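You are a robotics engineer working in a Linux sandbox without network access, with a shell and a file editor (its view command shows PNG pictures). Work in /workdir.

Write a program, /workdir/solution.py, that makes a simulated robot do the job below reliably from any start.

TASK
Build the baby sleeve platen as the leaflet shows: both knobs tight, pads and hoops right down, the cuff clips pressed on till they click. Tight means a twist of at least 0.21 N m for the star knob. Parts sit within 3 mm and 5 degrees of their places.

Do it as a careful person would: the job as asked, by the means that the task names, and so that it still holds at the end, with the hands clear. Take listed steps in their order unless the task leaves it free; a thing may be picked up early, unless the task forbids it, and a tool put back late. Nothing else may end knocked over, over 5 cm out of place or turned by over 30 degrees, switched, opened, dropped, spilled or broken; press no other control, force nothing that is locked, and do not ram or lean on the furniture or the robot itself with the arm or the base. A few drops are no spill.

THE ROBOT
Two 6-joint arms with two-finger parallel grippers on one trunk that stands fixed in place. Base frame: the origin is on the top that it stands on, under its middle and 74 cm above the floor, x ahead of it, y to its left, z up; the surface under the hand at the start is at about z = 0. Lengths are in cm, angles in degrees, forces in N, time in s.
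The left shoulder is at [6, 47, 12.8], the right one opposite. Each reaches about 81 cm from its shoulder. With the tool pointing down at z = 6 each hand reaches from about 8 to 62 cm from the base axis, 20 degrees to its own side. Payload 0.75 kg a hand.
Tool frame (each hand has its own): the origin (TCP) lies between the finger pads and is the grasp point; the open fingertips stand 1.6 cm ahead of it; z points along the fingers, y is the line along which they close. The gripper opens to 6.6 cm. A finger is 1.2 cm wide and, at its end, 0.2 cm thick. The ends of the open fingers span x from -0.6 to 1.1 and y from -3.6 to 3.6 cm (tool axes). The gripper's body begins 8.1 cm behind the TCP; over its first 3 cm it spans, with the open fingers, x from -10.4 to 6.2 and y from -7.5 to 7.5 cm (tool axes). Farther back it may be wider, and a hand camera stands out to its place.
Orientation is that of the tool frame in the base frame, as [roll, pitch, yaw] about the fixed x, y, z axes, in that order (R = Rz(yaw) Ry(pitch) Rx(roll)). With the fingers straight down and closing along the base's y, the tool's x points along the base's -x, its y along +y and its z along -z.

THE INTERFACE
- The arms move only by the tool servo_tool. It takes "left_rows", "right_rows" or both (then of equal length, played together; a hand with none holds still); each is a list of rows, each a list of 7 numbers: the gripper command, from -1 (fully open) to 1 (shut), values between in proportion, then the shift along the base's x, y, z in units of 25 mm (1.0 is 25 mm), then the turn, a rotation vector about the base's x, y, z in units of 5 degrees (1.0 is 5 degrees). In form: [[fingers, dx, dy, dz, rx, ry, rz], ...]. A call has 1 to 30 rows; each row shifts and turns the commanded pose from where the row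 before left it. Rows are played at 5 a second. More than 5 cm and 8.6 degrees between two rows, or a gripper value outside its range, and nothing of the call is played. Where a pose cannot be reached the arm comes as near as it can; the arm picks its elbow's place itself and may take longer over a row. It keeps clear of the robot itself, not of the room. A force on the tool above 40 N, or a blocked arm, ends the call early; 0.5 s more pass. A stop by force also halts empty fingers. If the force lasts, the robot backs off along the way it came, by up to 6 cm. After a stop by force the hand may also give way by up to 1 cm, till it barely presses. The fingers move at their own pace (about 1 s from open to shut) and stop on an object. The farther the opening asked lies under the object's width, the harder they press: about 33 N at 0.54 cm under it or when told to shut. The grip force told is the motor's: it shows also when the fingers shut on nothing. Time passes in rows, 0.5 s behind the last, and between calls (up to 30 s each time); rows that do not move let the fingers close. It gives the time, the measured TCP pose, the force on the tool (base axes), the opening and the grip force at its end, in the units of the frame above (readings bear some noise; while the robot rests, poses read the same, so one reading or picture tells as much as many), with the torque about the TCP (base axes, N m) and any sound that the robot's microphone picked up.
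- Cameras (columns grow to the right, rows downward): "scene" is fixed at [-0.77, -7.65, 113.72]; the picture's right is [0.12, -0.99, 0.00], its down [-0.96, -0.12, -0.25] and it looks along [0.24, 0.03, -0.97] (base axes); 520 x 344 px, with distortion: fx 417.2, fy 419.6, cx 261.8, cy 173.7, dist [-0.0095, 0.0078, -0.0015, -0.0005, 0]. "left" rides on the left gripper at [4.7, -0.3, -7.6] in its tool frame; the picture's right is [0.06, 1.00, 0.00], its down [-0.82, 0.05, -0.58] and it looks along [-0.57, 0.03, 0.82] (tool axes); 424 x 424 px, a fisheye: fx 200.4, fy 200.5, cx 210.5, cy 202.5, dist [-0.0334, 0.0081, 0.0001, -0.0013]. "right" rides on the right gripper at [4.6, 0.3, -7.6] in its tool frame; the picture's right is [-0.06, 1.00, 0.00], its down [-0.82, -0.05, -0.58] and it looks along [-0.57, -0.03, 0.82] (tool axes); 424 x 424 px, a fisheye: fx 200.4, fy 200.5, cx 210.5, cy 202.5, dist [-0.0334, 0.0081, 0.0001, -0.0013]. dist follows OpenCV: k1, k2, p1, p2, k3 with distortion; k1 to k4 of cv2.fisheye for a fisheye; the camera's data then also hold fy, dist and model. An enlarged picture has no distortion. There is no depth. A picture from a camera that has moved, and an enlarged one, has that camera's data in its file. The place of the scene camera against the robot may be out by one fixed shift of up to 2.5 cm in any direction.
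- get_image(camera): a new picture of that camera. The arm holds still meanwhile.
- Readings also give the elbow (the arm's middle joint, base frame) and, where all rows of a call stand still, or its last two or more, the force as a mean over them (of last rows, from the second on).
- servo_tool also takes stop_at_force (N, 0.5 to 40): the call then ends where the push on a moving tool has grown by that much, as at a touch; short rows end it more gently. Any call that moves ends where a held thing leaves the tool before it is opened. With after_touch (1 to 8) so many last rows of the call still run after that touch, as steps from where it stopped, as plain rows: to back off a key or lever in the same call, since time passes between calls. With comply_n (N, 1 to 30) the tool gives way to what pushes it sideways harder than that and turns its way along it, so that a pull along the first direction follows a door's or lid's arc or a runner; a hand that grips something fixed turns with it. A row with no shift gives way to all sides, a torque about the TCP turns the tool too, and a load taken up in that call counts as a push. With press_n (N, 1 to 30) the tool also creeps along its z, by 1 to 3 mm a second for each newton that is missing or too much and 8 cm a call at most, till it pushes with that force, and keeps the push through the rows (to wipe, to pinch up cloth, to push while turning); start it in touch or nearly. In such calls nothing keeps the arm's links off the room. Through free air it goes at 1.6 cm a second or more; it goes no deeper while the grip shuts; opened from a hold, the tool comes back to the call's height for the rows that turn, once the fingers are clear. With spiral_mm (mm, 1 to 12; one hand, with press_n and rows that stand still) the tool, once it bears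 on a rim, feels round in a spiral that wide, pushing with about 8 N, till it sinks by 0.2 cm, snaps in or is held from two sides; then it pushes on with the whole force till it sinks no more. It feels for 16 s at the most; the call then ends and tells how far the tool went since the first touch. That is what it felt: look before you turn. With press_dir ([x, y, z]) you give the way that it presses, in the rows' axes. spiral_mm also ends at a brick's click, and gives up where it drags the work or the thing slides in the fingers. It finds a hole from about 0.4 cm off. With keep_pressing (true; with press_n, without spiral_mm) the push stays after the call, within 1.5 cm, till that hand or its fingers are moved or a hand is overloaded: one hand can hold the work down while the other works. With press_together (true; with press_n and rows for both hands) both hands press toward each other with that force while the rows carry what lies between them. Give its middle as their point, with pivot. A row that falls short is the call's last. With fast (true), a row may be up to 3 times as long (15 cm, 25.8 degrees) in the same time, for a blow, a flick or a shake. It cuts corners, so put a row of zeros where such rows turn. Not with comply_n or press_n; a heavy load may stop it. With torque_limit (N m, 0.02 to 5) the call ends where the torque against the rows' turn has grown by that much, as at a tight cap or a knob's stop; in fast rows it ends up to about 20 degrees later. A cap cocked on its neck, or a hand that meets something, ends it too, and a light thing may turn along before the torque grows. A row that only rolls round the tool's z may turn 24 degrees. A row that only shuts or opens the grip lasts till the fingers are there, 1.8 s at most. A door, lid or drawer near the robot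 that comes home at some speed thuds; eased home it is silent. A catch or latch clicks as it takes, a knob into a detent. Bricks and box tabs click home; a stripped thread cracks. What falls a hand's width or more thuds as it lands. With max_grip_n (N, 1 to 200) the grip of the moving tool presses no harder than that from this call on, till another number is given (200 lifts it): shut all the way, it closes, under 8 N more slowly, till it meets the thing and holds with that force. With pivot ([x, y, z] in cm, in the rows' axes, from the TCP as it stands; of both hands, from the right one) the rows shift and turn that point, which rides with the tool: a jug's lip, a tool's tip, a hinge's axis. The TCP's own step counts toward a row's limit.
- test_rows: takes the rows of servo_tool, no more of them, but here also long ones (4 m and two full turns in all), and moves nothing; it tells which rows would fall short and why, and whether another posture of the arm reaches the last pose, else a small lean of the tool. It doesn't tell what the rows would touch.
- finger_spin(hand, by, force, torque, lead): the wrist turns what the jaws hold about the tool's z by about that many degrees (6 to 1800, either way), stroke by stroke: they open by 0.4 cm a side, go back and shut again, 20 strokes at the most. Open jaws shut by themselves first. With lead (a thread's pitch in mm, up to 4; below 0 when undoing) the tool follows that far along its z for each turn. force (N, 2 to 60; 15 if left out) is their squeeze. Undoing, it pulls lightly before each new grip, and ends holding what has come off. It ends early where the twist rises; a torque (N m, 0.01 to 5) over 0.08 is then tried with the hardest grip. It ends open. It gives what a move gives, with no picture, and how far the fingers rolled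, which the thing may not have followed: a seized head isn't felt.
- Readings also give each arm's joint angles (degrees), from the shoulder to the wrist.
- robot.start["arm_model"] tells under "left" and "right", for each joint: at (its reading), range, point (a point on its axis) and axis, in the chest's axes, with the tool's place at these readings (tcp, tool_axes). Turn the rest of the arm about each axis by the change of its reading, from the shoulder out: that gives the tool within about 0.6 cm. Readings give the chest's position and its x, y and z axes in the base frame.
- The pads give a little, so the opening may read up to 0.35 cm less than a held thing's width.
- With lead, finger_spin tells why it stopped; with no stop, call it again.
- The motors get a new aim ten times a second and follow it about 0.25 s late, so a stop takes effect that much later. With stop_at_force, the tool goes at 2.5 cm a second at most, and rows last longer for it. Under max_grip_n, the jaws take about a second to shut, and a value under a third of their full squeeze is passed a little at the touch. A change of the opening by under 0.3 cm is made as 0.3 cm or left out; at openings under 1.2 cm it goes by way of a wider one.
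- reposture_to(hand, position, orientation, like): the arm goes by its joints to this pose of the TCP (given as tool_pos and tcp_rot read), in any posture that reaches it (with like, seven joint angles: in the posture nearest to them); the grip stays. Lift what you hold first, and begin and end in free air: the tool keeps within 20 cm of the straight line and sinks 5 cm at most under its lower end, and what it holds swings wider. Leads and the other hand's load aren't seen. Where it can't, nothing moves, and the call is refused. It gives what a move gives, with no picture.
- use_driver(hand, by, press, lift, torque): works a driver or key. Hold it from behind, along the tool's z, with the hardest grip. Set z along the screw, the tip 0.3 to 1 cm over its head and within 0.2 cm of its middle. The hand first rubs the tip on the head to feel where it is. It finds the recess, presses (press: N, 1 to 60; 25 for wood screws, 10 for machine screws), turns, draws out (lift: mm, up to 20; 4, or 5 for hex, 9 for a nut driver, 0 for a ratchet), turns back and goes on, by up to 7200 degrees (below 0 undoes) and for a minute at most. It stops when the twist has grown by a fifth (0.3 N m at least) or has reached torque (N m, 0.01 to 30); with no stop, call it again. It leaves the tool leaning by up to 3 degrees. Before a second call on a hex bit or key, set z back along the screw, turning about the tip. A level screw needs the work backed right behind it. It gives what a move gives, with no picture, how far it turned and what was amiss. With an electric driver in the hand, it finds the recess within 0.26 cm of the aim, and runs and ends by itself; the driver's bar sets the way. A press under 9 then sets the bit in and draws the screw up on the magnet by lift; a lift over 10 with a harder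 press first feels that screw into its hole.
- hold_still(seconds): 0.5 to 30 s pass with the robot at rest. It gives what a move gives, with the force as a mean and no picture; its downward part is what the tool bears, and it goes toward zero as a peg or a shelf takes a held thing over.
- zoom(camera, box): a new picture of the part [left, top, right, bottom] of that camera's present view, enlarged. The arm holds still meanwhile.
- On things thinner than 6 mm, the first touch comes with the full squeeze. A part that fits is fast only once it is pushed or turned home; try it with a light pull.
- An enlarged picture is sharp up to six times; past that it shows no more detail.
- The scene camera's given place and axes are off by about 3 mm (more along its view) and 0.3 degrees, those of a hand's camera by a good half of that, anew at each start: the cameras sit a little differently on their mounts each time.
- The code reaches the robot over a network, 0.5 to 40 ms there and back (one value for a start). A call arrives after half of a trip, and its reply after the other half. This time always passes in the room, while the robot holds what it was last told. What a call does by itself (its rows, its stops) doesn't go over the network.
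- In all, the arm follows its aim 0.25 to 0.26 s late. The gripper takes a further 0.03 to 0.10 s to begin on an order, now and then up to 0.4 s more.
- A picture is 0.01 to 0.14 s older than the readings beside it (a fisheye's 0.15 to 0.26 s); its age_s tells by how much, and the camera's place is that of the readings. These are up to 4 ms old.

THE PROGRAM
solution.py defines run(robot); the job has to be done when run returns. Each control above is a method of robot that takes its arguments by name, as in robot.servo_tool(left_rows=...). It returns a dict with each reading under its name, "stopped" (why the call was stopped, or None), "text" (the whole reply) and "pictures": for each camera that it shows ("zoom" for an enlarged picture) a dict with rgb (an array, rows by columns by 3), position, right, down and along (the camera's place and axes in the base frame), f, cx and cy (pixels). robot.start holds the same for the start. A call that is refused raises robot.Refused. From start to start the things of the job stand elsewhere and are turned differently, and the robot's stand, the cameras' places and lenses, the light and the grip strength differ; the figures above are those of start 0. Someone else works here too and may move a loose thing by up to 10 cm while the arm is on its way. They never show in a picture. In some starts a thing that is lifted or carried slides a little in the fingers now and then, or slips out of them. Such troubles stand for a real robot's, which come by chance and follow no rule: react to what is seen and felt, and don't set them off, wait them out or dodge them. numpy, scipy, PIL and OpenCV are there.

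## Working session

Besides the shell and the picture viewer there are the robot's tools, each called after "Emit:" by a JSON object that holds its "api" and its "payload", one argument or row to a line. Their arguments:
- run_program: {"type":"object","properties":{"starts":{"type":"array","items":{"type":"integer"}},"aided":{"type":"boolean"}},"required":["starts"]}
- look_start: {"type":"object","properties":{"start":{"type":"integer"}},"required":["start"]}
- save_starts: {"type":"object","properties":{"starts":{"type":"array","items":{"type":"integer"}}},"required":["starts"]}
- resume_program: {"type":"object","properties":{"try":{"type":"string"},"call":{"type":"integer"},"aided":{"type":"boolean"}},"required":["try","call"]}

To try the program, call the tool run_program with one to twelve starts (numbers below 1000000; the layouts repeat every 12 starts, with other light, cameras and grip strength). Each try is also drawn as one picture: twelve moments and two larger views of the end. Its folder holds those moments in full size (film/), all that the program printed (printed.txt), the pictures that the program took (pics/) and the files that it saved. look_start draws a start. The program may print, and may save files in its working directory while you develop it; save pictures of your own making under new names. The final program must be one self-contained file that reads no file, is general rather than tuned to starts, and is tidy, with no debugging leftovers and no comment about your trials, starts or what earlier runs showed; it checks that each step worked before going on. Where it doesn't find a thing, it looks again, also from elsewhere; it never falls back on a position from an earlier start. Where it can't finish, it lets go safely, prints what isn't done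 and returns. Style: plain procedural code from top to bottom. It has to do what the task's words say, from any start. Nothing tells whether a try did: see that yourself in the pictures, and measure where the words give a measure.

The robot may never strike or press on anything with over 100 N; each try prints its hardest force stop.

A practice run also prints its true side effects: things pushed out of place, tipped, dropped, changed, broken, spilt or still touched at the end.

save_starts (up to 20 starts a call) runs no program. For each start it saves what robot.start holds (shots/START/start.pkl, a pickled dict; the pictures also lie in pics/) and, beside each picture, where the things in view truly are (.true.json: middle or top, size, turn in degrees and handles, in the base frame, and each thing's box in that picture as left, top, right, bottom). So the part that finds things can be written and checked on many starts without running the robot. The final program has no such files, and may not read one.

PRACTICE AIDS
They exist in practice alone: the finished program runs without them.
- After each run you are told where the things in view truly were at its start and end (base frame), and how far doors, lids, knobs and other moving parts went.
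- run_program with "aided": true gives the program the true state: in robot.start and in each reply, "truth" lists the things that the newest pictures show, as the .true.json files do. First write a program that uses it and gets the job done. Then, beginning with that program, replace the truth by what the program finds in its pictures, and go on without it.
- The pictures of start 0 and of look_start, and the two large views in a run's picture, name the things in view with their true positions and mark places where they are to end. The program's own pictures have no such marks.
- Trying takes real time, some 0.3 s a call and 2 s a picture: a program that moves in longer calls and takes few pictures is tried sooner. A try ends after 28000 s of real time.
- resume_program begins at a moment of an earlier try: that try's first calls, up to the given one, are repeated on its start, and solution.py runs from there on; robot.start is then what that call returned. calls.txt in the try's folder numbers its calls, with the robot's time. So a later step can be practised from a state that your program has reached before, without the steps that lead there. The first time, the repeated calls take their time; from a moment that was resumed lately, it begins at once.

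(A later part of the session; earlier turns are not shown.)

```bash
cd /workdir && cat src/60_plan.py
```

```text
# ---------------------------------------------------------------- holds and seats

FINGERTIP = (0.36, 0, TIP)      # the middle between the fingertips, in the tool frame


def hold(width, point, yaw, pitch, cost=0.0, gape=2.0, lead=0.36, builds=True):
    """A way to take a part that is so wide: the tool's pose on it, with the fingertips' middle at the point.

    builds tells whether the part can be built in from this hold."""
    return dict(pose=pose(*point, yaw, pitch, 180) @ pose(-lead, 0, -TIP), width=width,
                gape=min(width + gape, OPEN), cost=cost, builds=builds)


def across(width, tip, places, ends=()):
    """Holds across a long part, with the fingertips so high: at places along it, and near its ends to move it."""
    return [hold(width, (x, 0, tip + 0.5 * np.sin(np.radians(abs(pitch)))), yaw, pitch, 0.7 * k + (pitch / 17) ** 2,
                 1.6, builds=x in places and abs(pitch) <= 30)
            for k, x in enumerate(places + ends) for yaw in (0, 180) for pitch in (0, 15, -15, 30, -30, 42, -42)]


def clip_holds():
    """By the ends of the tab when it stands; by the ends of the body at any slant."""
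    holds = [hold(2.46, (0, 0, 1.8), yaw, pitch, abs(pitch) / 8) for yaw in (0, 180) for pitch in (0, 15, -15)]
    for yaw, pitch in itertools.product((0, 180), (45, -45, 52, -52, 38, -38, 90, -90, 70, -70, 110, -110, 0, 20, -20)):
        tip = apply(pose(0, 0, 0.8, yaw, pitch), (0, 0, -0.3))
        holds.append(hold(5.2, tip, yaw, pitch, 1.0, builds=False))
    return holds


HOLDS = dict(riser=across(2.8, 1.0, (2.0, -1.0), (6.0, -6.0)), bed=across(4.0, 0.6, (-1.0, -4.0), (2.0, -8.0)),
             bar=across(2.4, 0.25, (0.0,), (4.0, -4.0)), pad=across(3.0, 0.48, (0.0,), (4.5, -4.5)),
             hoop=across(5.8, 0.3, (0.0,), (4.5, -4.5)), clip=clip_holds(),
             knob=[hold(2.8, (0, 0, 1.0), yaw, pitch, (pitch / 20) ** 2, lead=0, builds=pitch == 0)
                   for yaw in range(0, 360, 72) for pitch in (0, 20, -20, 40, -40)])


def pushes(x, top, gape):
    """Ways to press a built-in part down with the fingertips so far apart."""
    return [dict(hold(0, (x, 0, top), yaw, pitch, (pitch / 15) ** 2), gape=gape)
            for yaw in range(0, 360, 180 if gape else 45) for pitch in (0, 15, -15, 30, -30)]


FASTENINGS = dict(riser=pushes(5, RISER, 0), bed=pushes(8.4, BED, 0), bar=pushes(0, BAR, 0), pad=pushes(0, 0.9, 1.2),
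                  hoop=pushes(0, 1.3, 4.9), **{kind: [way for way in HOLDS[kind] if way['builds']] for kind in ('knob', 'clip')})


def rakes(kind, top, sides, offsets):
    """Ways to draw a part along with the open fingertips behind it: straight, or round its far corner.

    Each side is the middle of an edge and the heading into the part; the fingers turn the part
    when they are offset from there.  A rake has the tool's poses when it touches the part,
    at several slants, and the line of its pull."""
    ways, low = [], max(top - 1.1, 0.35)
    for (x, y, inward), along in itertools.product(sides, (0,) + offsets + tuple(-np.array(offsets))):
        side = pose(x, y, 0, inward)
        hull = apply(inv(side), SHAPES[kind]['hull'])
        pivot = apply(side, (hull[:, 0].max(), hull[:, 1].min() if along > 0 else hull[:, 1].max(), 0))
        touches = [side @ pose(-(top - low) * np.tan(np.radians(slant + 14)), along, low, pitch=slant)
                   @ pose(yaw=flip, roll=180) @ pose(0.13 if flip else -0.86, 0, -TIP)
                   for slant in (0, 15, 30, 42, 48) for flip in (0, 180)]
        ways.append(dict(touches=np.array(touches), direction=side[:3, 0], pivot=pivot,
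                         radius=apply(inv(side), pivot)[1] - along if along else np.inf))
    return ways


def raked(way, length):
    """A part's motion, in its own frame, when the fingers draw it so far."""
    if way['radius'] == np.inf:
        return pose(*way['direction'] * length)
    return pose(*way['pivot'], np.degrees(length / way['radius'])) @ pose(*-way['pivot'])


def long_sides(x, half):
    return [(x, -half, 90), (x, half, -90)]


RUN_UP = 0.8            # how far behind a part the fingers come down
RAKES = {kind: rakes(kind, top, sides, (3.2,) if kind == 'base' else (1.8, 3.2)) for kind, top, sides in (
    ('base', PLATE, long_sides(0, 7.5) + [(-10.75, 0, 0), (10.75, 0, 180)]), ('riser', RISER, long_sides(0, 1.4)),
    ('bed', RIM, long_sides(-2.5, 2.0)), ('bar', BAR, long_sides(0, 1.2)), ('pad', 0.9, long_sides(0, 1.5)),
    ('hoop', 1.3, long_sides(0, 2.9)), ('knob', 0, []), ('clip', 0, []))}


def seat_rule(seats, on, entry, keys, stages, slack=0.5, lead=0.0):
    """Where a kind goes (poses on the base) and what guides it there.

    Its guides take it at the keys (x, y on the part); it first meets them entry cm above
    its seat, lead cm along its length.  It is lowered to each of the stages (heights) in
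    turn, and may then be slack cm too high."""
    return dict(seats=seats, on=on, entry=entry, keys=np.c_[keys, np.zeros(len(keys))], stages=stages, slack=slack, lead=(lead, 0, 0))


BED_X, DECK = STUD_X - BED_HOLE, PLATE + RISER
RULES = dict(
    riser=seat_rule([pose(STUD_X - 8, y, PLATE) for y in ROWS], 'base', STUD_TOP - PLATE, [(8, 0), (1.7, 0)], (4.5, 3.1, 0), lead=8),
    bed=seat_rule([pose(BED_X, y, DECK) for y in ROWS], 'base', STUD_TOP - DECK, [(BED_HOLE, 0), (5.3, 0)], (1.5, 0), lead=BED_HOLE),
    bar=seat_rule([pose(STUD_X, 0, DECK + BED, 90)], 'base', STUD_TOP - DECK - BED, [(ROW_Y, 0), (-ROW_Y, 0)], (1.2, 0)),
    knob=seat_rule([pose(STUD_X, y, DECK + BED + BAR) for y in ROWS], 'base', STUD_TOP - DECK - BED - BAR, [(0, 0)], (0.55,), 0.3),
    pad=seat_rule([pose(BED_X + POCKET_X, y, DECK + FLOOR) for y in ROWS], 'bed', RIM - FLOOR, [(6, 0), (-6, 0)], (0.05,), 0.35),
    hoop=seat_rule([pose(BED_X + POCKET_X, y, DECK + BED) for y in ROWS], 'bed', RIM - BED + 0.3, [(7, 0), (-7, 0)], (0,)),
    clip=seat_rule([pose(BED_X + PEG_X, y, DECK + BED) for y in ROWS], 'bed', RIM - BED, [(0, 1.8), (0, -1.8)], (0.4,)))
ORDER = list(RULES)
OVER = 8.0              # height of the hand over its work when it travels


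def loose(kind):
    return [part for part in resting() if part['kind'] == kind and part['seat'] is None]


def built(kind):
    return [part for part in parts if part['kind'] == kind and part['seat'] is not None]


def finished(part):
    """Whether a built-in part is home, or has been tried often enough."""
    return part['home'] or part['tries'] >= 3


def free_seats(kind):
    return [seat for seat in RULES[kind]['seats'] if all(size(gap(seat, part['seat'])[:3]) > 2 for part in built(kind))]


def support_of(kind, seat, among=parts):
    supports = [part for part in among if part['kind'] == RULES[kind]['on'] and in_platen(part)]
    return min(supports, key=lambda part: 0 if part['seat'] is None else abs(part['seat'][1, 3] - seat[1, 3]))


def platen(site, steps):
    """The platen as it will stand at the site when so many kinds of part are built in."""
    return [dict(kind='base', pose=site, seat=None)] + [dict(kind=kind, pose=site @ seat, seat=seat)
                                                        for kind in ORDER[:steps] for seat in RULES[kind]['seats']]


# ---------------------------------------------------------------- planning

setbacks = {}           # extra costs of the holds that have failed, by kind, hand and hold


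def pose_costs(hand, poses, opening, solids, touched=NO_SOLIDS):
    """How awkward each tool pose is, with the way down to it; infinite where it can't be taken.

    Only the fingertips may come near the table and the touched solids."""
    q, over = solve(hand, poses), solve(hand, pose(z=OVER) @ poses)
    free = np.minimum(leeway(hand, q), leeway(hand, over))
    good = (free > 0.4) & (poses[:, 2, 2] < -0.55)
    costs = np.full(len(poses), np.inf)
    if good.any():
        balls = gripper_balls(opening)
        room = np.min([clearance(hand, q[good], solids, balls, table=False), clearance(hand, over[good], solids, balls) - 1,
                       clearance(hand, q[good], touched, balls[balls[:, 3] > 0.2])], 0)
        stretch = np.linalg.norm(poses[good, :3, 3] - arms[hand]['shoulder'], axis=1)
        costs[good] = np.where(room > 0.2, 3 * ramp(room, 1.5, 0) + 4 * ramp(free[good], 8, 0) ** 2 + stretch / 25, np.inf)
    return costs


def hold_costs(kind, poses, solids, touched=NO_SOLIDS, building=False):
    """Costs of holding a part at each of the poses: an array by pose, hand and hold."""
    poses = np.reshape(poses, (-1, 4, 4))
    costs = np.full((len(poses), 2, len(HOLDS[kind])), np.inf)
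    for (i, hand), (k, way) in itertools.product(enumerate(HANDS), enumerate(HOLDS[kind])):
        if len(poses) and (way['builds'] or not building):
            costs[:, i, k] = (pose_costs(hand, poses @ way['pose'], way['gape'], solids, touched)
                              + way['cost'] * (1 if building else 0.3) + setbacks.get((kind, hand, k), 0))
    return costs


def fixed_solids(*but):
    return np.concatenate([solids_of(resting(*but)), trunk_solids()])


def seat_costs(part, seat, site):
    """Costs of building a part in at a seat: an array by the seat's equal poses, hand and hold."""
    kind = part['kind']
    standing = platen(site, ORDER.index(kind))
    support = support_of(kind, seat, standing)
    others = [other_part for other_part in standing if other_part is not support] + built(kind)
    solids = np.concatenate([solids_of(others), solids_of([the('leaflet')] if the('leaflet')['pose'] is not None else []), trunk_solids()])
    return hold_costs(kind, alike(kind, raised(site @ seat, RULES[kind]['stages'][-1])), solids, solids_of([support]), building=True)


def hulls_at(kind, poses):
    return np.einsum('...hi,pi->...ph', poses[..., :3, :3], SHAPES[kind]['hull']) + poses[..., None, :3, 3]


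def footprint(site):
    """The room over the table that the finished platen takes, and that the base passes on its way there."""
    return np.array([placed(block(-16.5, 10.75, -7.7, 7.7, -1, 8), site), placed(block(-10.75, 10.75, -7.5, 7.5, -1, 8), the('base')['pose'])])


def free_places(part, site):
    """A spread of poses at which a part can be put down, away from other parts and the platen's site."""
    kind, shape = part['kind'], SHAPES[part['kind']]
    solids = np.concatenate([fixed_solids(part), placed(footprint(site), pose(), 1.5)])
    spots = lattice((15, 51, -48, 48, 0, 0), 3)
    turns = np.array([pose(yaw=yaw) @ rest @ pose(*-middle(kind) * (1, 1, 0))
                      for rest in shape['rests'] for yaw in range(0, 360 // shape['symmetry'] * len(shape['rests']), 30)])
    poses = np.array([pose(*spot) for spot in spots])[:, None] @ turns
    room = np.array([np.minimum(distances(hull, solids), inside_sides(hull) - 2).min(-1) for hull in hulls_at(kind, poses)])
    liking = room.clip(max=5) - np.abs(spots[:, :1] - 32) / 30
    chosen = []
    for x, y in itertools.product((21, 33, 45), range(-42, 43, 12)):
        near = np.nonzero((np.abs(spots[:, :2] - (x, y)) <= 6).all(1))[0]
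        chosen += [poses[near[s], t] for t, s in enumerate(liking[near].argmax(0)) if room[near[s], t] > 1.2]
    return np.reshape(chosen, (-1, 4, 4))


def cheapest(plans):
    return min(plans, key=lambda plan: plan['cost'], default=dict(cost=np.inf))


def best_carry(part, total, targets, final):
    """The cheapest of the carries, whose costs are given by target, hand and hold."""
    k, i, j = np.unravel_index(total.argmin(), total.shape)
    return dict(cost=total.min(), part=part, hand=HANDS[i], hold=j, target=targets[k], final=final)


def plan_direct(part, seat, site):
    """The carry that takes a part straight to a seat."""
    total = hold_costs(part['kind'], part['pose'], fixed_solids(part))[0] + seat_costs(part, seat, site)
    return best_carry(part, total, alike(part['kind'], seat), True)


def plan_staged(part, site, taking):
    """The carry to a place on the table from which the part gets to a seat best; taking are the holds' first costs."""
    kind, places = part['kind'], free_places(part, site)
    if not len(places) or taking.min() == np.inf:
        return dict(cost=np.inf)
    there = hold_costs(kind, places, np.concatenate([fixed_solids(part), solids_of(platen(site, ORDER.index(kind) + 1))]))
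    onward = np.min([seat_costs(part, seat, site).min(0) for seat in free_seats(kind)], 0)
    for _ in range(3):
        from_place = np.minimum((there + onward).min((1, 2)) + 8, 100)
        by_place = there + from_place[:, None, None]
        onward = np.minimum(onward, by_place.min(0))
    return best_carry(part, taking + by_place, places, False)


def plan_rake(part, judge, solids):
    """The best way to draw a part along the table past the solids; judge gives the costs of an array of its poses."""
    kind, T, lengths, plans = part['kind'], part['pose'], np.array([1.5, 2.5, 3.5, 4.5, 6, 7.5, 9, 11, 13]), []
    for way, hand in itertools.product(RAKES[kind], HANDS):
        starts = T @ pose(*-RUN_UP * way['direction']) @ way['touches']
        first = pose_costs(hand, starts, OPEN, solids, solids_of([part])) + 4 * (1 + starts[:, 2, 2]) + setbacks.get((kind, hand, 'rake'), 0)
        if first.min() == np.inf:
            continue
        ends = np.array([T @ raked(way, length) for length in lengths])
        hulls = hulls_at(kind, np.array([T, *ends]))
        room, to_trunk = distances(hulls, solids).min(-1), distances(hulls, trunk_solids()).min(-1)
        grazing = ramp(np.minimum.accumulate(room[1:]), min(0.6, room[0] - 0.4), -1.0)
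        clear = (grazing < 1) & (np.minimum.accumulate(to_trunk[1:]) > min(0.6, to_trunk[0] - 0.4))
        last = pose_costs(hand, (ends[:, None] @ way['touches']).reshape(-1, 4, 4), OPEN, solids).reshape(len(ends), -1)
        outcome = np.where(clear, judge(ends) + 2 * ramp(room[1:], 2.5, 0.5) + 8 * grazing + lengths / 6, np.inf)
        total = first + 0.3 * np.maximum.accumulate(last) + outcome[:, None] + (way['radius'] != np.inf)
        k, j = np.unravel_index(total.argmin(), total.shape)
        plans.append(dict(cost=total.min(), part=part, hand=hand, hold='rake', rake=way, touch=way['touches'][j],
                          length=lengths[k], target=ends[k]))
    return cheapest(plans)


def plan_fetch(part, site):
    """A move that gets a loose part out of the way, or to where it can be built in from."""
    kind, solids = part['kind'], fixed_solids(part)
    plan = plan_staged(part, site, hold_costs(kind, part['pose'], solids)[0])
    if plan['cost'] < np.inf:
        return plan

    def judge(poses):
        gain = poses[:, 0, 3] - part['pose'][0, 3]
        return np.minimum(hold_costs(kind, poses, solids).min((1, 2)), np.where(gain > 1, 40 - gain, np.inf))
    return plan_rake(part, judge, solids)


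def site_costs(sites):
    """For each of an array of poses of the base, the cost of the seat that is hardest to reach, and of beds near the trunk."""
    costs = []
    for kind in ORDER:
        for seat in RULES[kind]['seats']:
            goals = sites[:, None] @ np.array(alike(kind, seat))
            costs.append(hold_costs(kind, goals, trunk_solids(), building=True).reshape(len(sites), -1).min(1))
    room = distances(hulls_at('bed', sites[:, None] @ np.array(RULES['bed']['seats'])), trunk_solids()).min((1, 2))
    return np.max(costs, 0) + np.where(room > 1.0, 4 * ramp(room, 2.5, 1.0), np.inf)


def plan_site():
    """The move that the base needs for all its seats to be within reach, or None."""
    base = the('base')
    present = site_costs(base['pose'][None])[0]
    print('  site', round(present, 1))  # dev
    if present < 7.5:
        return None

    def judge(sites):
        gain = sites[:, 0, 3] - base['pose'][0, 3]
        return np.minimum(2 * site_costs(sites), np.where(gain > 1, 60 - gain, np.inf))
    plan = plan_rake(base, judge, trunk_solids())
    return plan if plan['cost'] < 2 * present + 5 else None


def in_the_way(part, site):
    """Whether a loose part lies where the platen will be, or would be hard to take beside it."""
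    kind, base = part['kind'], the('base')
    room = distances(hulls_at(kind, part['pose']), footprint(site)).min()
    if room > 8:
        return False
    solids = np.concatenate([fixed_solids(part, base), solids_of([dict(base, pose=site)])])
    alone, beside = (hold_costs(kind, part['pose'], np.concatenate([solids, more])).min()
                     for more in (NO_SOLIDS, solids_of(platen(site, ORDER.index(kind) + 1))))
    return beside > alone + 4 or (room < 0.8 and (kind != 'riser' or site is not base['pose']))


def out_of_reach(part):
    return hold_costs(part['kind'], part['pose'], fixed_solids(part)).min() == np.inf


def preparations():
    """Moves to make while the base is bare: clear its site, draw it there, and fetch what can't be gripped."""
    siting = plan_site()
    site = the('base')['pose'] if siting is None else siting['target']
    everything = [part for kind in ORDER for part in loose(kind)]
    yield from (plan_fetch(part, site) for part in everything if in_the_way(part, site))
    if siting:
        yield siting
    yield from (plan_fetch(part, site) for part in everything if out_of_reach(part))


def plan_fastening(part):
    """The best way to press or screw a built-in part home."""
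    kind = part['kind']
    beneath = [p for p in resting() if in_platen(p) and (p['seat'] is None or abs(p['seat'][1, 3] - part['seat'][1, 3]) < 6)]
    return cheapest(dict(cost=pose_costs(hand, (part['pose'] @ way['pose'])[None], way['gape'], fixed_solids(*beneath), solids_of(beneath))[0]
                         + way['cost'] + setbacks.get((kind, hand, ('fasten', k)), 0), part=part, hand=hand, hold=('fasten', k), way=way)
                    for hand in HANDS for k, way in enumerate(FASTENINGS[kind]))


def plan_move(kind):
    """The next move, when it is the turn of this kind."""
    site = the('base')['pose']
    for part in (part for some in ORDER for part in loose(some) if perched(part)):
        plan = cheapest(plan_direct(part, seat, site) for seat in free_seats(kind) if part['kind'] == kind)
        plan = plan if plan['cost'] < np.inf else plan_fetch(part, site)
        if plan['cost'] < np.inf:
            return plan
    for part in built(kind):
        if not finished(part):
            return plan_fastening(part)
    for plan in () if built('riser') else preparations():
        if plan['cost'] < np.inf:
            return plan
    plans = [plan_direct(part, seat, site) for part in loose(kind) for seat in free_seats(kind)]
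    costs = np.minimum([plan['cost'] for plan in plans], 50)
    print('  plan', kind, costs.round(1))  # dev
    if costs.min(initial=50) < 50:
        return plans[np.argmin(costs + 0.9 * costs[::-1] * (len(costs) == 4))]
    return cheapest(plan_fetch(part, site) for part in loose(kind))
```

```bash
cd /workdir && cat src/20_vision.py; cat dev/opt.py dev/e14.py; cat build.sh; ls dev
```

```text
# ---------------------------------------------------------------- pictures

def project(pic, points):
    d = points - pic['position']
    x, y, z = d @ pic['right'], d @ pic['down'], d @ pic['along']
    k = pic.get('dist')
    if pic.get('model') == 'fisheye':
        r = np.hypot(x, y) + 1e-9
        t = np.arctan2(r, z)
        scale = t * (1 + k[0] * t ** 2 + k[1] * t ** 4 + k[2] * t ** 6 + k[3] * t ** 8) / r
        x, y = x * scale, y * scale
    else:
        z = np.maximum(z, 1e-3)
        x, y = x / z, y / z
        if k is not None:
            r2 = np.minimum(x * x + y * y, 2.0)
            scale = 1 + k[0] * r2 + k[1] * r2 ** 2 + k[4] * r2 ** 3
            x, y = (x * scale + 2 * k[2] * x * y + k[3] * (r2 + 2 * x * x),
                    y * scale + 2 * k[3] * x * y + k[2] * (r2 + 2 * y * y))
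    return np.stack([pic['cx'] + pic['f'] * x, pic['cy'] + pic.get('fy', pic['f']) * y], -1) - 0.5


def in_view(pic, uv, margin=2.0):
    height, width = pic['rgb'].shape[:2]
    u, v = uv[..., 0], uv[..., 1]
    seen = (u > margin) & (u < width - 1 - margin) & (v > margin) & (v < height - 1 - margin)
    if pic.get('model') == 'fisheye':
        seen &= np.hypot(u - pic['cx'], v - pic['cy']) < 0.495 * width - margin
    return seen


def hidden(eye, points, solids):
    """Which points lie behind one of the solids, seen from the eye."""
    if not len(solids) or not len(points):
        return np.zeros(len(points), bool)
    normals = solids[..., :3].reshape(-1, 3)
    room = (solids[..., 3].ravel() - normals @ eye)[None]
    rate = (points - eye) @ normals.T
    rate[np.abs(rate) < 1e-9] = 1e-9
    at = room / rate
    shape = (len(points),) + solids.shape[:2]
    enter = np.where(rate < 0, at, -9.0).reshape(shape).max(2)
    leave = np.where(rate > 0, at, 9.0).reshape(shape).min(2)
    return (np.maximum(enter, 0) < np.minimum(leave, 1)).any(1)


def table_colour(rgb):
    """Median colour of the teal top in a picture, or None."""
    f = rgb.reshape(-1, 3)[::7].astype(np.float32) + 1
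    r, g, b = f.T
    teal = (g > 1.25 * r) & (b > 1.15 * r) & (b < 1.2 * g) & (b > 0.8 * g) & (g > 50)
    return np.median(f[teal], 0) if teal.sum() > 150 else None


def ramp(value, zero, one):
    return np.clip((value - zero) / (one - zero), 0, 1)


def likeness(rgb, colour):
    """How much white-balanced pixels look like the named colour, 0 to 1."""
    logs = np.log(np.maximum(rgb, 0) + 4)
    a, b = logs[..., 0] - logs[..., 1], logs[..., 2] - logs[..., 1]
    if colour == 'blue':
        return ramp(b, 0.12, 0.28) * ramp(a, 0.2, 0.0)
    if colour == 'red':
        return ramp(a, 0.25, 0.55)
    if colour == 'green':
        return ramp(b, -0.18, -0.38) * ramp(a, -0.15, -0.3)
    if colour == 'yellow':
        return ramp(b, -0.45, -0.85) * ramp(a, -0.3, -0.12) * ramp(a, 0.6, 0.4)
    if colour == 'teal':
        return ramp(a, -0.2, -0.33) * ramp(np.abs(b), 0.28, 0.15)
    neutral = ramp(a, -0.32, -0.15) * ramp(a, 0.4, 0.22) * ramp(np.abs(b), 0.36, 0.22)
    if colour == 'black':
        return np.maximum(neutral * np.maximum(ramp(rgb[..., 1], 105, 80), 0.6 * ramp(rgb[..., 1], 200, 160)), ramp(rgb.max(-1), 65, 50))
    return neutral * ramp(rgb[..., 1], 62, 85)


def balanced(pic, gains, robot=()):
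    """The picture with a white-balanced copy of its pixels, and the robot's solids in its way."""
    return dict(pic, img=(pic['rgb'] * gains).astype(np.float32), robot=np.reshape(robot, (-1, 6, 4)))


def white_gains(rgb):
    table = table_colour(rgb)
    return np.ones(3) if table is None else np.array([0.64, 1.0, 1.0]) * table[1] / table


def sample(img, uv):
    uv = uv.astype(np.float32)
    return cv2.remap(img, uv[..., 0], uv[..., 1], cv2.INTER_LINEAR, borderMode=cv2.BORDER_REPLICATE)


# ---------------------------------------------------------------- edge fitting

def seen_edges(pic, shape, T, solids):
    """Indices, places, pixels and outward picture normals of a shape's edge points that are in view."""
    edges, R, eye = shape['edges'], T[:3, :3], pic['position']
    points = apply(T, edges[:, :3])
    to_eye = unit(eye - points)
    first = np.sum(to_eye * (edges[:, 6:9] @ R.T), 1)
    second = np.sum(to_eye * (edges[:, 9:12] @ R.T), 1)
    away = (edges[:, 9:12] + edges[:, 6:9] * (edges[:, 12:13] % 2 == OUTLINE)) @ R.T
    uv = project(pic, points)
    seen = np.where(edges[:, 12] % 2 == OUTLINE, (first > 0) != (second > 0), first > 0.15)
    seen &= (to_eye @ pic['along'] < -0.3) & in_view(pic, uv, 4)
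    outline = seen & (edges[:, 12] == OUTLINE)
    seen[outline] = ~hidden(eye, (points + 0.1 * away - 6 * to_eye)[outline], placed(shape['solids'], T))
    index = np.nonzero(seen)[0]
    index = index[~hidden(eye, points[index], solids)]
    points, uv = points[index], uv[index]
    tangent = unit(project(pic, points + 0.01 * edges[index, 3:6] @ R.T) - uv)
    normal = np.c_[-tangent[:, 1], tangent[:, 0]]
    outward = project(pic, points + 0.01 * away[index]) - uv
    normal *= np.where(np.sum(outward * normal, 1) < 0, -1, 1)[:, None]
    return index, points, uv, normal


def match_edges(pic, shape, T, solids, reach):
    """Search across each visible edge point for the picture's edge, within reach (cm).

    Gives the points' indices, the pixels found, the normals, the pixels per cm, and
    a mask of the points that found an edge."""
    index, points, uv, normal = seen_edges(pic, shape, T, solids)
    if not len(index):
        return index, uv, normal, np.zeros(0), np.zeros(0, bool)
    d = points - pic['position']
    scale = pic['f'] / (np.linalg.norm(d, axis=1) if pic.get('model') == 'fisheye' else d @ pic['along'])
    span = np.clip(reach * scale, 1.5, 45)[:, None]
    pitch = 0.5 if span.max() < 10 else 1.0
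    offsets = np.arange(-np.ceil(span.max()) - 4, np.ceil(span.max()) + 4.1, pitch)
    across = uv[:, None] + offsets[None, :, None] * normal[:, None]
    tangent = np.c_[normal[:, 1], -normal[:, 0]][:, None]
    profile = sum(sample(pic['img'], across + k * tangent) for k in (-1.3, 0, 1.3)) / 3
    slope = np.linalg.norm(gaussian_filter1d(profile, 0.8 / pitch, axis=1, order=1, mode='nearest'), axis=2) / pitch
    own, sorts = likeness(profile, shape['colour']), shape['edges'][index, 12:13]
    lit = own * profile.sum(2)
    lit *= own.max(1, keepdims=True) / (lit.max(1, keepdims=True) + 1e-6)       # a top face is brighter than its sides
    own = np.where(sorts == FACE, lit, own)
    inside, outside = np.roll(own, int(2.5 / pitch), 1), np.roll(own, -int(2.5 / pitch), 1)
    fitting = inside * (1.25 - outside)
    weight = np.where(sorts >= POST, 0.8, fitting)
    peak = (slope >= np.roll(slope, 1, 1)) & (slope > np.roll(slope, -1, 1)) & (np.abs(offsets) <= span)
    score = np.where(peak & (slope > 2.0), np.sqrt(slope), 0) * weight * np.exp(-0.6 * (offsets / span) ** 2)
    best = np.clip(score.argmax(1), 1, len(offsets) - 2)
    rows = np.arange(len(index))
    before, top, after = (slope[rows, best + k] for k in (-1, 0, 1))
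    found = offsets[best] + pitch * np.clip(0.5 * (before - after) / np.minimum(before - 2 * top + after, -1e-6), -1, 1)
    return index, uv + found[:, None] * normal, normal, scale, score[rows, best] > 0.35


def edge_rows(pic, points, found, normal, origin):
    """Residuals (pixels) and their change with a step of the body about the origin."""
    uv = project(pic, points)
    slope = np.stack([np.sum((project(pic, points + 0.001 * e) - uv) * normal, 1) for e in np.eye(3)], 1) / 0.001
    return np.sum((found - uv) * normal, 1), np.hstack([slope, np.radians(np.cross(points - origin, slope))])


def fit_bodies(pics, bodies, start, doubt, blockers, reaches):
    """Pose of a group of bodies, near start with this covariance.

    A body is a list of (kind, pose within the group), and the covariance of its play against
    the group.  Gives the pose, its covariance, the share and the number of the visible edge
    points that agree with it, and the step that each body has made within its play."""
    stiff, blockers = np.linalg.inv(doubt), np.reshape(blockers, (-1, 6, 4))
    shapes = [(k, SHAPES[kind], S) for k, (body, _) in enumerate(bodies) for kind, S in body]
    plays = np.reshape([play for _, play in bodies], (-1, 6, 6))
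    T, steps = start.copy(), np.zeros((len(bodies), 6))
    for reach in reaches:
        own = [placed(shape['solids'], moved(T, steps[k]) @ S, -0.03) for k, shape, S in shapes]
        matches, visible = [], 0
        for pic, (k, shape, S) in itertools.product(pics, shapes):
            solids = np.concatenate([pic['robot'], blockers, *own])
            index, found, normal, scale, ok = match_edges(pic, shape, moved(T, steps[k]) @ S, solids, reach)
            visible += len(index)
            if ok.any():
                matches.append((k, pic, apply(S, shape['edges'][index[ok], :3]), found[ok], normal[ok], scale[ok]))
        if not matches:
            return T, doubt, 0.0, 0, steps
        for tighten in (0.5, 0.3, 0.2, 0.12):
            firmness, pull, count = np.zeros_like(plays), np.zeros_like(steps), 0
            for k, pic, points, found, normal, scale in matches:
                miss, rows = edge_rows(pic, apply(moved(T, steps[k]), points), found, normal, T[:3, 3])
                noise = np.hypot(0.25, 0.008 * scale)
                width = np.maximum(1.5 * noise, tighten * reach * scale)
                weight = 1 / (1 + (miss / width) ** 2) ** 2 / np.maximum(noise, width / 3) ** 2 / 9
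                firmness[k] += rows.T @ (rows * weight[:, None])
                pull[k] += rows.T @ (weight * (miss + rows @ steps[k]))
                count += int(np.sum(np.abs(miss) < np.hypot(0.8, 0.035 * scale)))
            give = np.linalg.inv(np.eye(6) + firmness @ plays)
            firmness, pull = give @ firmness, np.einsum('kij,kj->ki', give, pull)
            info = stiff + firmness.sum(0)
            step = np.linalg.solve(info, pull.sum(0) + stiff @ gap(T, start))
            T, steps = moved(T, step), np.einsum('kij,kj->ki', plays, pull - firmness @ step)
    return T, np.linalg.inv(info), count / visible, count, steps


def fit_pose(pics, shapes, start, doubt, blockers, reaches):
    """The same for one rigid body, without the steps."""
    return fit_bodies(pics, [(shapes, np.zeros((6, 6)))], start, doubt, blockers, reaches)[:4]


# ---------------------------------------------------------------- finding things

GRID = 0.3      # cell size of the views from above


def middle(kind):
    points = corners(kind).reshape(-1, 3)
    return (points.min(0) + points.max(0)) / 2


def alike(kind, T):
    """The poses in which a part looks just as it does at T."""
    count = SHAPES[kind]['symmetry']
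    return [T @ pose(yaw=360 * k / count) for k in range(count)]


def laid(kind, T):
    """The nearest pose in which the part lies on the table."""
    rests = [rest @ pose(yaw=180 * k) for rest in SHAPES[kind]['rests'] for k in range(min(SHAPES[kind]['symmetry'], 2))]
    rest = max(rests, key=lambda R: round(R[2, :3] @ T[2, :3], 6))
    M = T[:3, :3] @ rest[:3, :3].T
    S = pose(yaw=np.degrees(np.arctan2(M[1, 0] - M[0, 1], M[0, 0] + M[1, 1]))) @ rest
    S[:2, 3] += (apply(T, middle(kind)) - apply(S, middle(kind)))[:2]
    return S


def settled(kind, T):
    """The pose of a part that is seen at T: on the table, unless it clearly lies on something."""
    S = laid(kind, T)
    return S if abs(apply(T, middle(kind)) - apply(S, middle(kind)))[2] < 0.45 and size(gap(S, T)[3:]) < 5 else T


def top_view(pics, low, high, height):
    """Colours of a level plane on a grid from low to high (nan where no picture shows it), and the grid."""
    x, y = np.meshgrid(*(np.arange(a, b, GRID) for a, b in zip(low, high)), indexing='ij')
    points = np.stack([x, y, np.full_like(x, height)], -1)
    view = np.full(points.shape, np.nan, np.float32)
    for pic in pics:
        uv = project(pic, points)
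        seen = in_view(pic, uv) & ((points - pic['position']) @ pic['along'] > 1)
        view[seen] = sample(pic['img'], uv)[seen]
    return view, points


def shadow(pic, grid, solids):
    """Which points of a grid the solids hide."""
    coarse = grid[::2, ::2]
    mask = hidden(pic['position'], coarse.reshape(-1, 3), solids).reshape(coarse.shape[:2])
    return mask.repeat(2, 0).repeat(2, 1)[:grid.shape[0], :grid.shape[1]]


def in_sight(pic, kind, T, blockers):
    """The share of a part that a picture shows."""
    points = apply(T, SHAPES[kind]['hull'])
    seen = in_view(pic, project(pic, points)) & ((points - pic['position']) @ pic['along'] > 1)
    return np.mean(seen & ~hidden(pic['position'], points, np.concatenate([pic['robot'], placed(blockers, pose(), -0.1)])))


def coverage(pics, kind, T, blockers):
    """How well a part at T and the patch of its colour in the pictures cover each other, 0 to 1."""
    shape, centre, both, either = SHAPES[kind], apply(T, middle(kind)), 0, 1e-6
    reach = np.linalg.norm(shape['hull'] - middle(kind), axis=1).max() + 0.6
    for pic in pics:
        along = unit(centre - pic['position'])
        across = unit(np.cross(along, pic['down']))
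        plane = centre + lattice((-reach, reach, -reach, reach, 0, 0), reach / 24) @ [across, np.cross(along, across), along]
        plane = plane[in_view(pic, project(pic, plane))]
        if len(plane):
            beyond = plane + reach * unit(plane - pic['position'])
            inside = hidden(pic['position'], beyond, placed(shape['solids'], T))
            counts = ~hidden(pic['position'], plane, pic['robot']) & (inside | ~hidden(pic['position'], beyond, blockers))
            coloured = likeness(sample(pic['img'], project(pic, plane)[None])[0], shape['colour'])
            both += (coloured * inside)[counts].sum()
            either += np.maximum(coloured, inside)[counts].sum()
    return both / either


def stencil(kind, T):
    """Weights for the part's footprint and for a band of ground round it, centred on the origin."""
    outline = apply(T, corners(kind))[..., :2] / GRID
    half = np.ceil(np.abs(outline).max((0, 1)) + 2.2 / GRID).astype(int)
    inside = np.zeros(2 * half + 1, np.uint8)
    for box in outline:
        cv2.fillConvexPoly(inside, cv2.convexHull(np.round((box + half)[:, ::-1] * 16).astype(np.int32)), 1, shift=4)
    away = cv2.distanceTransform(1 - inside, cv2.DIST_L2, 3) * GRID
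    return [(mask / mask.sum()).astype(np.float32) for mask in (inside, (away > 0.7) & (away < 2.0))]


def likely_poses(pics, kind, low, high, taken, count):
    """Poses on the table at which the colours suit the part, best first; taken are other things' solids."""
    shape, height = SHAPES[kind], SHAPES[kind]['boxes'][0, 4:].mean()
    view, points = top_view(pics, low, high, height)
    unknown = ~np.isfinite(view[..., 0]) | shadow(pics[0], points, pics[0]['robot'])
    other = shadow(pics[0], points, taken)
    view = np.nan_to_num(view)
    ground = np.maximum(likeness(view, 'teal'), other)
    maps = [np.where(unknown, 0.4, m).astype(np.float32) for m in (likeness(view, shape['colour']) * ~other, ground)]
    step = np.clip(60 / np.abs(shape['boxes']).max(), 4, 18)
    turns = [pose(yaw=yaw) @ rest for rest in shape['rests'] for yaw in np.arange(0, 360 / shape['symmetry'], step)]
    best, which = np.zeros(other.shape, np.float32), np.zeros(other.shape, int)
    for k, T in enumerate(turns):
        score = np.prod([cv2.filter2D(m, -1, w, borderType=cv2.BORDER_REPLICATE) for m, w in zip(maps, stencil(kind, T))], 0)
        which[score > best] = k
        best = np.maximum(best, score)
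    found = []
    while len(found) < count and best.max() > (0.18 if kind in ('base', 'leaflet') else 0.27):
        i, j = np.unravel_index(best.argmax(), best.shape)
        found.append(pose(*points[i, j, :2]) @ turns[which[i, j]])
        cv2.circle(best, (int(j), int(i)), int(max(2.5, 0.5 * np.abs(shape['boxes']).max()) / GRID), 0, -1)
    return found


def variants(kind, T):
    """Poses that look much like T from above."""
    if kind == 'knob':
        return [T @ pose(yaw=yaw) for yaw in (0, 24, 48)]
    centre, facing = apply(T, middle(kind)), heading(T @ pose(yaw=90)) - 90
    poses = [pose(yaw=facing + yaw) @ rest for rest in SHAPES[kind]['rests'] for yaw in (0, 180)]
    return [pose(*(centre - apply(S, middle(kind)))[:2]) @ S for S in poses]


def overlap(kind, T, solids):
    """Whether a part at T would lie well inside any of the solids."""
    return len(solids) > 0 and distances(apply(T, SHAPES[kind]['hull']), solids).min() < -0.25


def find(pics, kind, low, high, taken, count, doubt):
    """Poses of up to count parts of a kind that lie on the table between low and high, best first."""
    fits = []
    for T in likely_poses(pics, kind, low, high, taken, count + 2):
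        tries = [fit_pose(pics, [(kind, pose())], S, doubt, taken, (1.2, 0.6, 0.3, 0.15, 0.1)) for S in variants(kind, T)]
        covers = [coverage(pics, kind, fit[0], taken) for fit in tries]
        (T, _, share, number), cover = max(zip(tries, covers), key=lambda pair: pair[0][2] + 3 * pair[1])
        shown = in_sight(pics[0], kind, T, taken)
        print('  find', kind, apply(T, middle(kind)).round(1), round(lean(T)), round(heading(T)), round(share, 2), number, round(cover, 2), round(shown, 2))  # dev
        if share > (0.5 if kind == 'leaflet' or cover > 0.8 else 0.65) and number > 20 and shown > 0.6 and not overlap(kind, T, taken):
            fits.append((share, T))
    found = []
    for _, T in sorted(fits, key=lambda fit: -fit[0]):
        if not any(overlap(kind, T, placed(SHAPES[kind]['solids'], S, 0.4)) for S in found):
            found.append(T)
    return found[:count]

PATIENCE = 6
def run(robot):
    import sys
    robot = Counted(robot)
    out, sys.stdout = sys.stdout, open('out.txt', 'w', buffering=1)
    if 'STATE' in globals():
        extra = restore(robot)
    else:
        set_up(robot)
    try:
        work(robot)
    except Stop:
        pass
    finally:
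        save()
        sys.stdout = out
        print('next', next_kind(), [(p['kind'], p['tries']) for p in parts if p['kind'] in RULES and not (p['home'] and p['tries'] == 1)])
#!/bin/bash
# build.sh devfile : dev build;  build.sh : final build
cd /workdir
if [ -n "$1" ]; then cat src/[0-9]*.py dev/hook.py "$@" > solution.py; else cat src/[0-9]*.py | grep -v '# dev$' > solution.py; fi
python3 -m py_compile solution.py && python3 -m pyflakes solution.py 2>/dev/null; wc -l solution.py
_all.py
b_knob.py
b_pad.py
b_pad2.py
baseT.pkl
bedT.pkl
bundle.py
c0.py
e1.py
e10.py
e11.py
e12.py
e13.py
e14.py
e15.py
e16.py
e17.py
e18.py
e19.py
e2.py
e3.py
e4.py
e5.py
e6.py
e7.py
e8.py
ed.py
explib.py
g_base.py
g_fing.py
g_fing2.py
g_parts.py
geo0.py
gl.py
hook.py
k0.py
mark.py
opt.py
ov0.py
ov1.py
p1.py
p10.py
p11.py
p12.py
p2.py
p3.py
p4.py
p5.py
p6.py
p7.py
p8.py
p9.py
sim.py
src_ctx3
src_ctx4
src_ctx5
src_ctx6
src_ctx7
state.py
sv.py
t1.py
t10.py
t11.py
t12.py
t13.py
t2.py
t3.py
t4.py
t5.py
t6.py
t7.py
t8.py
t9.py
t_find.py
t_holes.py
t_k.py
t_stud0.png
t_stud1.png
t_wall.py
t_wall2.py
v.py
why.py
xl.py
```

```bash
cd /workdir && sed -n 230,330p runs/039_start13/out.txt | cut -c1-200; cat dev/hook.py
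```

```text
  load pad [-0.    0.01 -0.    0.03 -0.01 -0.  ] 1.0 227 
    [rec 48 t=171 cpu=42]
    steered [-0.23 -0.06 -0.11] [-0.1  0.4 -0. ]
    lower [ 0.02 -0.03  1.02 -0.19  0.04 -0.33] [0.3, -1.0, 0.7] None
    lower [ 0.04  0.01  0.85  0.02 -0.21  0.25] [-3.9, -0.6, 14.3] None
  MARK 4 riser call 162
  site inf
PLAN base left rake None [25.6 12.6  0. ] 8.9 t 179.7
  travel left [-66.  19. 100. -54.  58.  96.] ways 2 room 2.9 2.5
  orient platen [-0.01  0.13 -0.26  0.77 -0.34 -0.43] 1.0 72 sd [0.14 0.16 0.19 1.18 1.16 0.83] []
    [rec 49 t=199 cpu=51]
    surprise 6.4
  orient loose [ 0.05  0.11 -0.06 -0.09 -0.06  0.08] 0.9 159 sd [0.29 0.24 0.26 0.46 0.49 0.56] []
    [rec 50 t=199 cpu=51]
    surprise 0.5
  measure base [-0.01  0.01 -0.01 -0.09 -0.01  0.05] 1.0 72
    [rec 51 t=199 cpu=51]
    steered [-0.04 -0.03 -0.11] [ 0.2  0.1 -0.1]
  orient platen [-0.04 -0.03 -0.09  0.57 -0.21 -0.14] 1.0 68 sd [0.17 0.19 0.23 1.34 1.47 0.97] []
    [rec 52 t=202 cpu=51]
    surprise 1.8
  orient loose [ 0.25  0.19  0.35  0.73 -0.3  -0.3 ] 0.81 201 sd [0.26 0.22 0.22 0.39 0.35 0.5 ] []
    [rec 53 t=202 cpu=51]
    surprise 1.6
  measure base [-0.01  0.01 -0.01 -0.08 -0.    0.04] 1.0 68
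    [rec 54 t=202 cpu=51]
    steered [ 0.04 -0.04 -0.07] [0.3 0.5 0.3]
  orient platen [-0.03  0.03 -0.15 -0.06 -0.22  0.2 ] 0.95 69 sd [0.21 0.24 0.11 0.62 0.64 1.15] []
    [rec 55 t=208 cpu=51]
    surprise 1.6
  orient loose [0. 0. 0. 0. 0. 0.] 0.0 0 sd [0.7 0.7 0.7 2.  2.  2. ] []
    [rec 56 t=208 cpu=51]
  measure base [ 0.03 -0.03  0.    0.07  0.04 -0.16] 0.96 71
    [rec 57 t=208 cpu=51]
  closed in [ 0.07  0.   -0.07 -0.39  0.35  0.83]
  raked [-0.15 -0.02 -0.08  0.12  0.08 -0.01] [0.7, -2.5, -1.4]
  raked [-0.83 -0.18  0.14  0.04  0.25 -0.52] [-0.8, -5.9, 0.1]
  raked [-1.44 -0.35  0.32  0.29  0.71 -1.13] [-5.8, -10.4, 1.5]
  raked [ 0.64  0.31  0.67 -0.17  0.18  0.26] [-4.7, -2.2, 5.3]
  raked [ 0.28 -0.19  0.69 -0.54  0.54  1.03] [-4.3, -0.2, 8.6]
  raked [-0.05 -0.56  0.68 -0.51  0.56  1.13] [-3.7, -3.0, 9.3]
  raked [-0.08 -0.44  0.66 -0.61  0.71  0.54] [-4.0, -4.6, 7.8]
  raked [-0.06 -0.39  0.64 -0.62  0.81  0.29] [-3.8, -4.3, 10.2]
  raked [-0.1  -0.37  0.63 -0.63  0.78  0.12] [-4.3, -3.5, 10.4]
  raked [-0.48 -0.66  0.64 -0.66  0.89  0.11] [-5.9, -9.1, 6.9]
  raked [-1.09 -0.91  0.62 -0.66  0.89 -0.33] [-9.1, -17.2, 6.6]
  raked [-0.74 -0.32  0.59 -0.41  0.56 -0.8 ] [-14.8, -18.6, 11.9]
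  MARK 5 riser call 192
  travel left [ 15.  -5.  75.   0. 110.   0.] ways 1 room 8.8 2.5
  travel right [  0. -20. 100.   0. 100.   0.] ways 1 room 3.5 2.5
  find base [19.2  7.6  3.2] 1 39 0.89 1105 0.95 1.0
  find base [22.6 10.4  3.2] 0 -141 0.4 487 0.73 1.0
  find base [16.1  5.1  3.2] 0 -141 0.36 383 0.68 1.0
    [rec 58 t=237 cpu=54]
  site inf
PLAN base left rake None [25.  12.3  0. ] 8.3 t 237.1
  travel left [-70.  17.  96. -39.  60.  83.] ways 1 room 4.8 2.5
  orient platen [-0.06  0.   -0.09  0.47 -0.01 -0.25] 1.0 78 sd [0.1  0.12 0.16 1.2  1.09 0.62] []
    [rec 59 t=256 cpu=63]
    surprise 1.2
  orient loose [-0.14 -0.06  0.    0.09  0.1   0.18] 0.97 76 sd [0.09 0.08 0.22 0.5  0.54 0.25] []
    [rec 60 t=256 cpu=63]
    surprise 0.9
  measure base [-0.    0.01 -0.   -0.06 -0.02  0.03] 1.0 78
    [rec 61 t=256 cpu=63]
    steered [-0.03 -0.03 -0.08] [0.2 0.1 0.2]
  orient platen [ 0.02 -0.01 -0.02  0.6  -0.02 -0.37] 1.0 78 sd [0.11 0.13 0.15 1.09 1.13 0.64] []
    [rec 62 t=259 cpu=63]
    surprise 0.6
  orient loose [-0.12 -0.04 -0.07 -0.08  0.24  0.2 ] 0.97 83 sd [0.07 0.06 0.09 0.19 0.26 0.24] []
    [rec 63 t=259 cpu=63]
    surprise 1.1
  measure base [-0.01  0.01 -0.01 -0.11 -0.03  0.05] 1.0 78
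    [rec 64 t=259 cpu=63]
    steered [-0.03  0.04 -0.11] [ 0.1 -0.  -0.3]
  orient platen [ 0.03  0.06 -0.04 -0.12 -0.34  0.15] 1.0 75 sd [0.16 0.18 0.1  0.65 0.69 0.85] []
    [rec 65 t=262 cpu=63]
    surprise 0.7
  orient loose [0. 0. 0. 0. 0. 0.] 0.0 0 sd [0.7 0.7 0.7 2.  2.  2. ] []
    [rec 66 t=262 cpu=63]
  measure base [ 0.01 -0.01 -0.    0.03  0.04 -0.06] 1.0 75
    [rec 67 t=262 cpu=63]
  closed in [ 0.01  0.07 -0.1  -0.7  -0.46  0.33]
  raked [ 0.29 -0.23  0.04 -0.47 -0.04  1.  ] [-1.0, -0.1, 0.1]
  raked [-0.36 -0.51  0.3  -0.8   0.17  0.69] [-2.4, -6.5, -1.3]
  raked [-0.14 -0.03  0.7  -0.33  0.24  0.36] [-3.7, -3.3, 6.9]
  raked [-0.31 -0.41  0.69 -0.76  0.79  0.81] [-5.0, -3.4, 11.3]
  raked [ 0.18 -0.47  0.69 -0.68  0.43  1.57] [-5.5, -3.6, 10.2]
  raked [ 0.5  -0.41  0.67 -0.81  0.53  1.65] [-5.1, -4.9, 10.5]
  raked [ 0.47 -0.43  0.67 -0.7   0.49  2.14] [-3.8, -3.9, 11.9]
  raked [ 0.3  -0.47  0.67 -0.86  0.59  1.92] [-3.3, -5.6, 9.7]
  raked [ 0.24 -0.25  0.66 -0.68  0.73  1.54] [-2.8, -4.9, 10.9]
  raked [ 0.23 -0.24  0.67 -0.79  0.63  1.35] [-2.4, -3.8, 9.0]
  MARK 6 riser call 233
  travel left [ 15.  -5.  75.   0. 110.   0.] ways 1 room 8.6 2.5
  travel right [  0. -20. 100.   0. 100.   0.] ways 1 room 3.5 2.5
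  find base [19.3  7.6  3.2] 0 39 0.89 1110 0.95 1.0
  find base [22.7 10.5  3.2] 0 -141 0.39 477 0.72 1.0
  find base [15.9  4.9  3.2] 0 -141 0.34 366 0.66 1.0
    [rec 68 t=287 cpu=66]
  site inf


# ---- dev hooks
import pickle, time
np.set_printoptions(suppress=True, precision=2, linewidth=200)
LOG = []
SAVE_PICS = True


def draw_fit(p, fits, blockers=(), sc=1.5, reach=.1):
    im = cv2.resize(p['rgb'][:, :, ::-1], None, fx=sc, fy=sc, interpolation=cv2.INTER_CUBIC)
    solids = np.concatenate([p['robot'], np.reshape(blockers, (-1, 6, 4))] + [placed(SHAPES[k]['solids'], T @ S, -.03) for shapes, T in fits for k, S in shapes])
    for shapes, T in fits:
        for k, S in shapes:
            i, pt, uv, n = seen_edges(p, SHAPES[k], T @ S, solids)
            i, f, n, s, ok = match_edges(p, SHAPES[k], T @ S, solids, reach)
            good = ok & (np.linalg.norm(f - uv, axis=1) < np.hypot(.8, .035 * s))
            for u, g in zip(uv, good):
                cv2.circle(im, (int(((u[0] + .5) * sc - .5) * 16), int(((u[1] + .5) * sc - .5) * 16)), 12, (0, 255, 255) if g else (255, 0, 255), -1, cv2.LINE_AA, 4)
    return im


def record(what, hand, pics, fits, blockers=(), **kw):
    n = len(LOG)
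    LOG.append(dict(what=what, hand=hand, fits=fits, blockers=blockers, t=now['t'], truth=now.get('truth'), **kw,
                    pics=[{k: v for k, v in p.items() if k != 'img'} for p in pics] if SAVE_PICS else None))
    print('    [rec %d t=%.0f cpu=%.0f]' % (n, now['t'], time.process_time()))


def save():
    pickle.dump(dict(marks=MARKS, log=LOG, gains=gains, arms=arms, belief=belief, parts=parts), open('log.pkl', 'wb'))


import copy, base64, zlib
CALLS = [0]
MARKS = []
STOP_AFTER, STOP_AT = 9999, None


class Stop(Exception):
    pass


class Counted:
    def __init__(self, robot):
        self.robot, self.start, self.Refused = robot, robot.start, robot.Refused

    def __getattr__(self, name):
        def call(**kw):
            CALLS[0] += 1
            return getattr(self.robot, name)(**kw)
        return call


def checkpoint(name, **extra):
    A = {h: dict(a, lens={k: (v.shape if k == 'rgb' else v) for k, v in a['lens'].items()}) for h, a in arms.items()}
    MARKS.append((name, CALLS[0], pickle.dumps(dict(arms=A, belief=belief, parts=parts, gains=gains, scene=scene, extra=extra, calls=CALLS[0],
                                                    now={k: v for k, v in now.items() if k != 'pictures'}))))
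    print('  MARK', len(MARKS) - 1, name, 'call', CALLS[0])
    if len(MARKS) > STOP_AFTER or name == STOP_AT:
        raise Stop()


def restore(robot):
    D = pickle.loads(zlib.decompress(base64.b64decode(STATE)))
    now.update(D['now']); now.update(robot.start)
    for a in D['arms'].values():
        a['lens']['rgb'] = np.zeros(a['lens']['rgb'], np.uint8)
    arms.update(D['arms']); belief.update(D['belief']); parts[:] = D['parts']; gains.update(D['gains']); scene.update(D['scene'])
    CALLS[0] = D['calls']
    if len(belief['doubt']) == 26: belief['doubt'] = np.pad(belief['doubt'], (0, 3)); unsettle(.5)
    for p in parts: p.setdefault('home', True); p.setdefault('sway', 0.0); p.setdefault('tries', 0); p.setdefault('fast', False)
    for a in arms.values(): a.setdefault('busy', False)
    return D['extra']


def show(*hands):
    print('   NOW', [l for l in now['text'].split('\n') if not l.startswith(('left_', 'right_', 'chest', 't:'))], *[(now[h + '_wrist_force'], now[h + '_ft_torque'], now[h + '_grip_width']) for h in hands])


def truths(robot, cam, kind=''):
    T = now.get('truth')
    for t in ((T['things'] if isinstance(T, dict) else T) if T else []):
        if kind in t['name'].split()[-1]:
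            print('   TRUE', t['name'], t['centre'], t['yaw'], t['tilt'], t['foot_top_z'])


def remarks(hand):
    lines = [l for l in now['text'].split('\n') if l.strip() and not l.startswith(('left_', 'right_', 'chest', 't:', 'left joints allow', 'right joints allow', 'stops so far'))]
    if lines:
        print('   REMARK', hand, joints(hand).round(), (arms[hand]['aim'] - joints(hand)).round(1), ' | '.join(lines)[:400])
```

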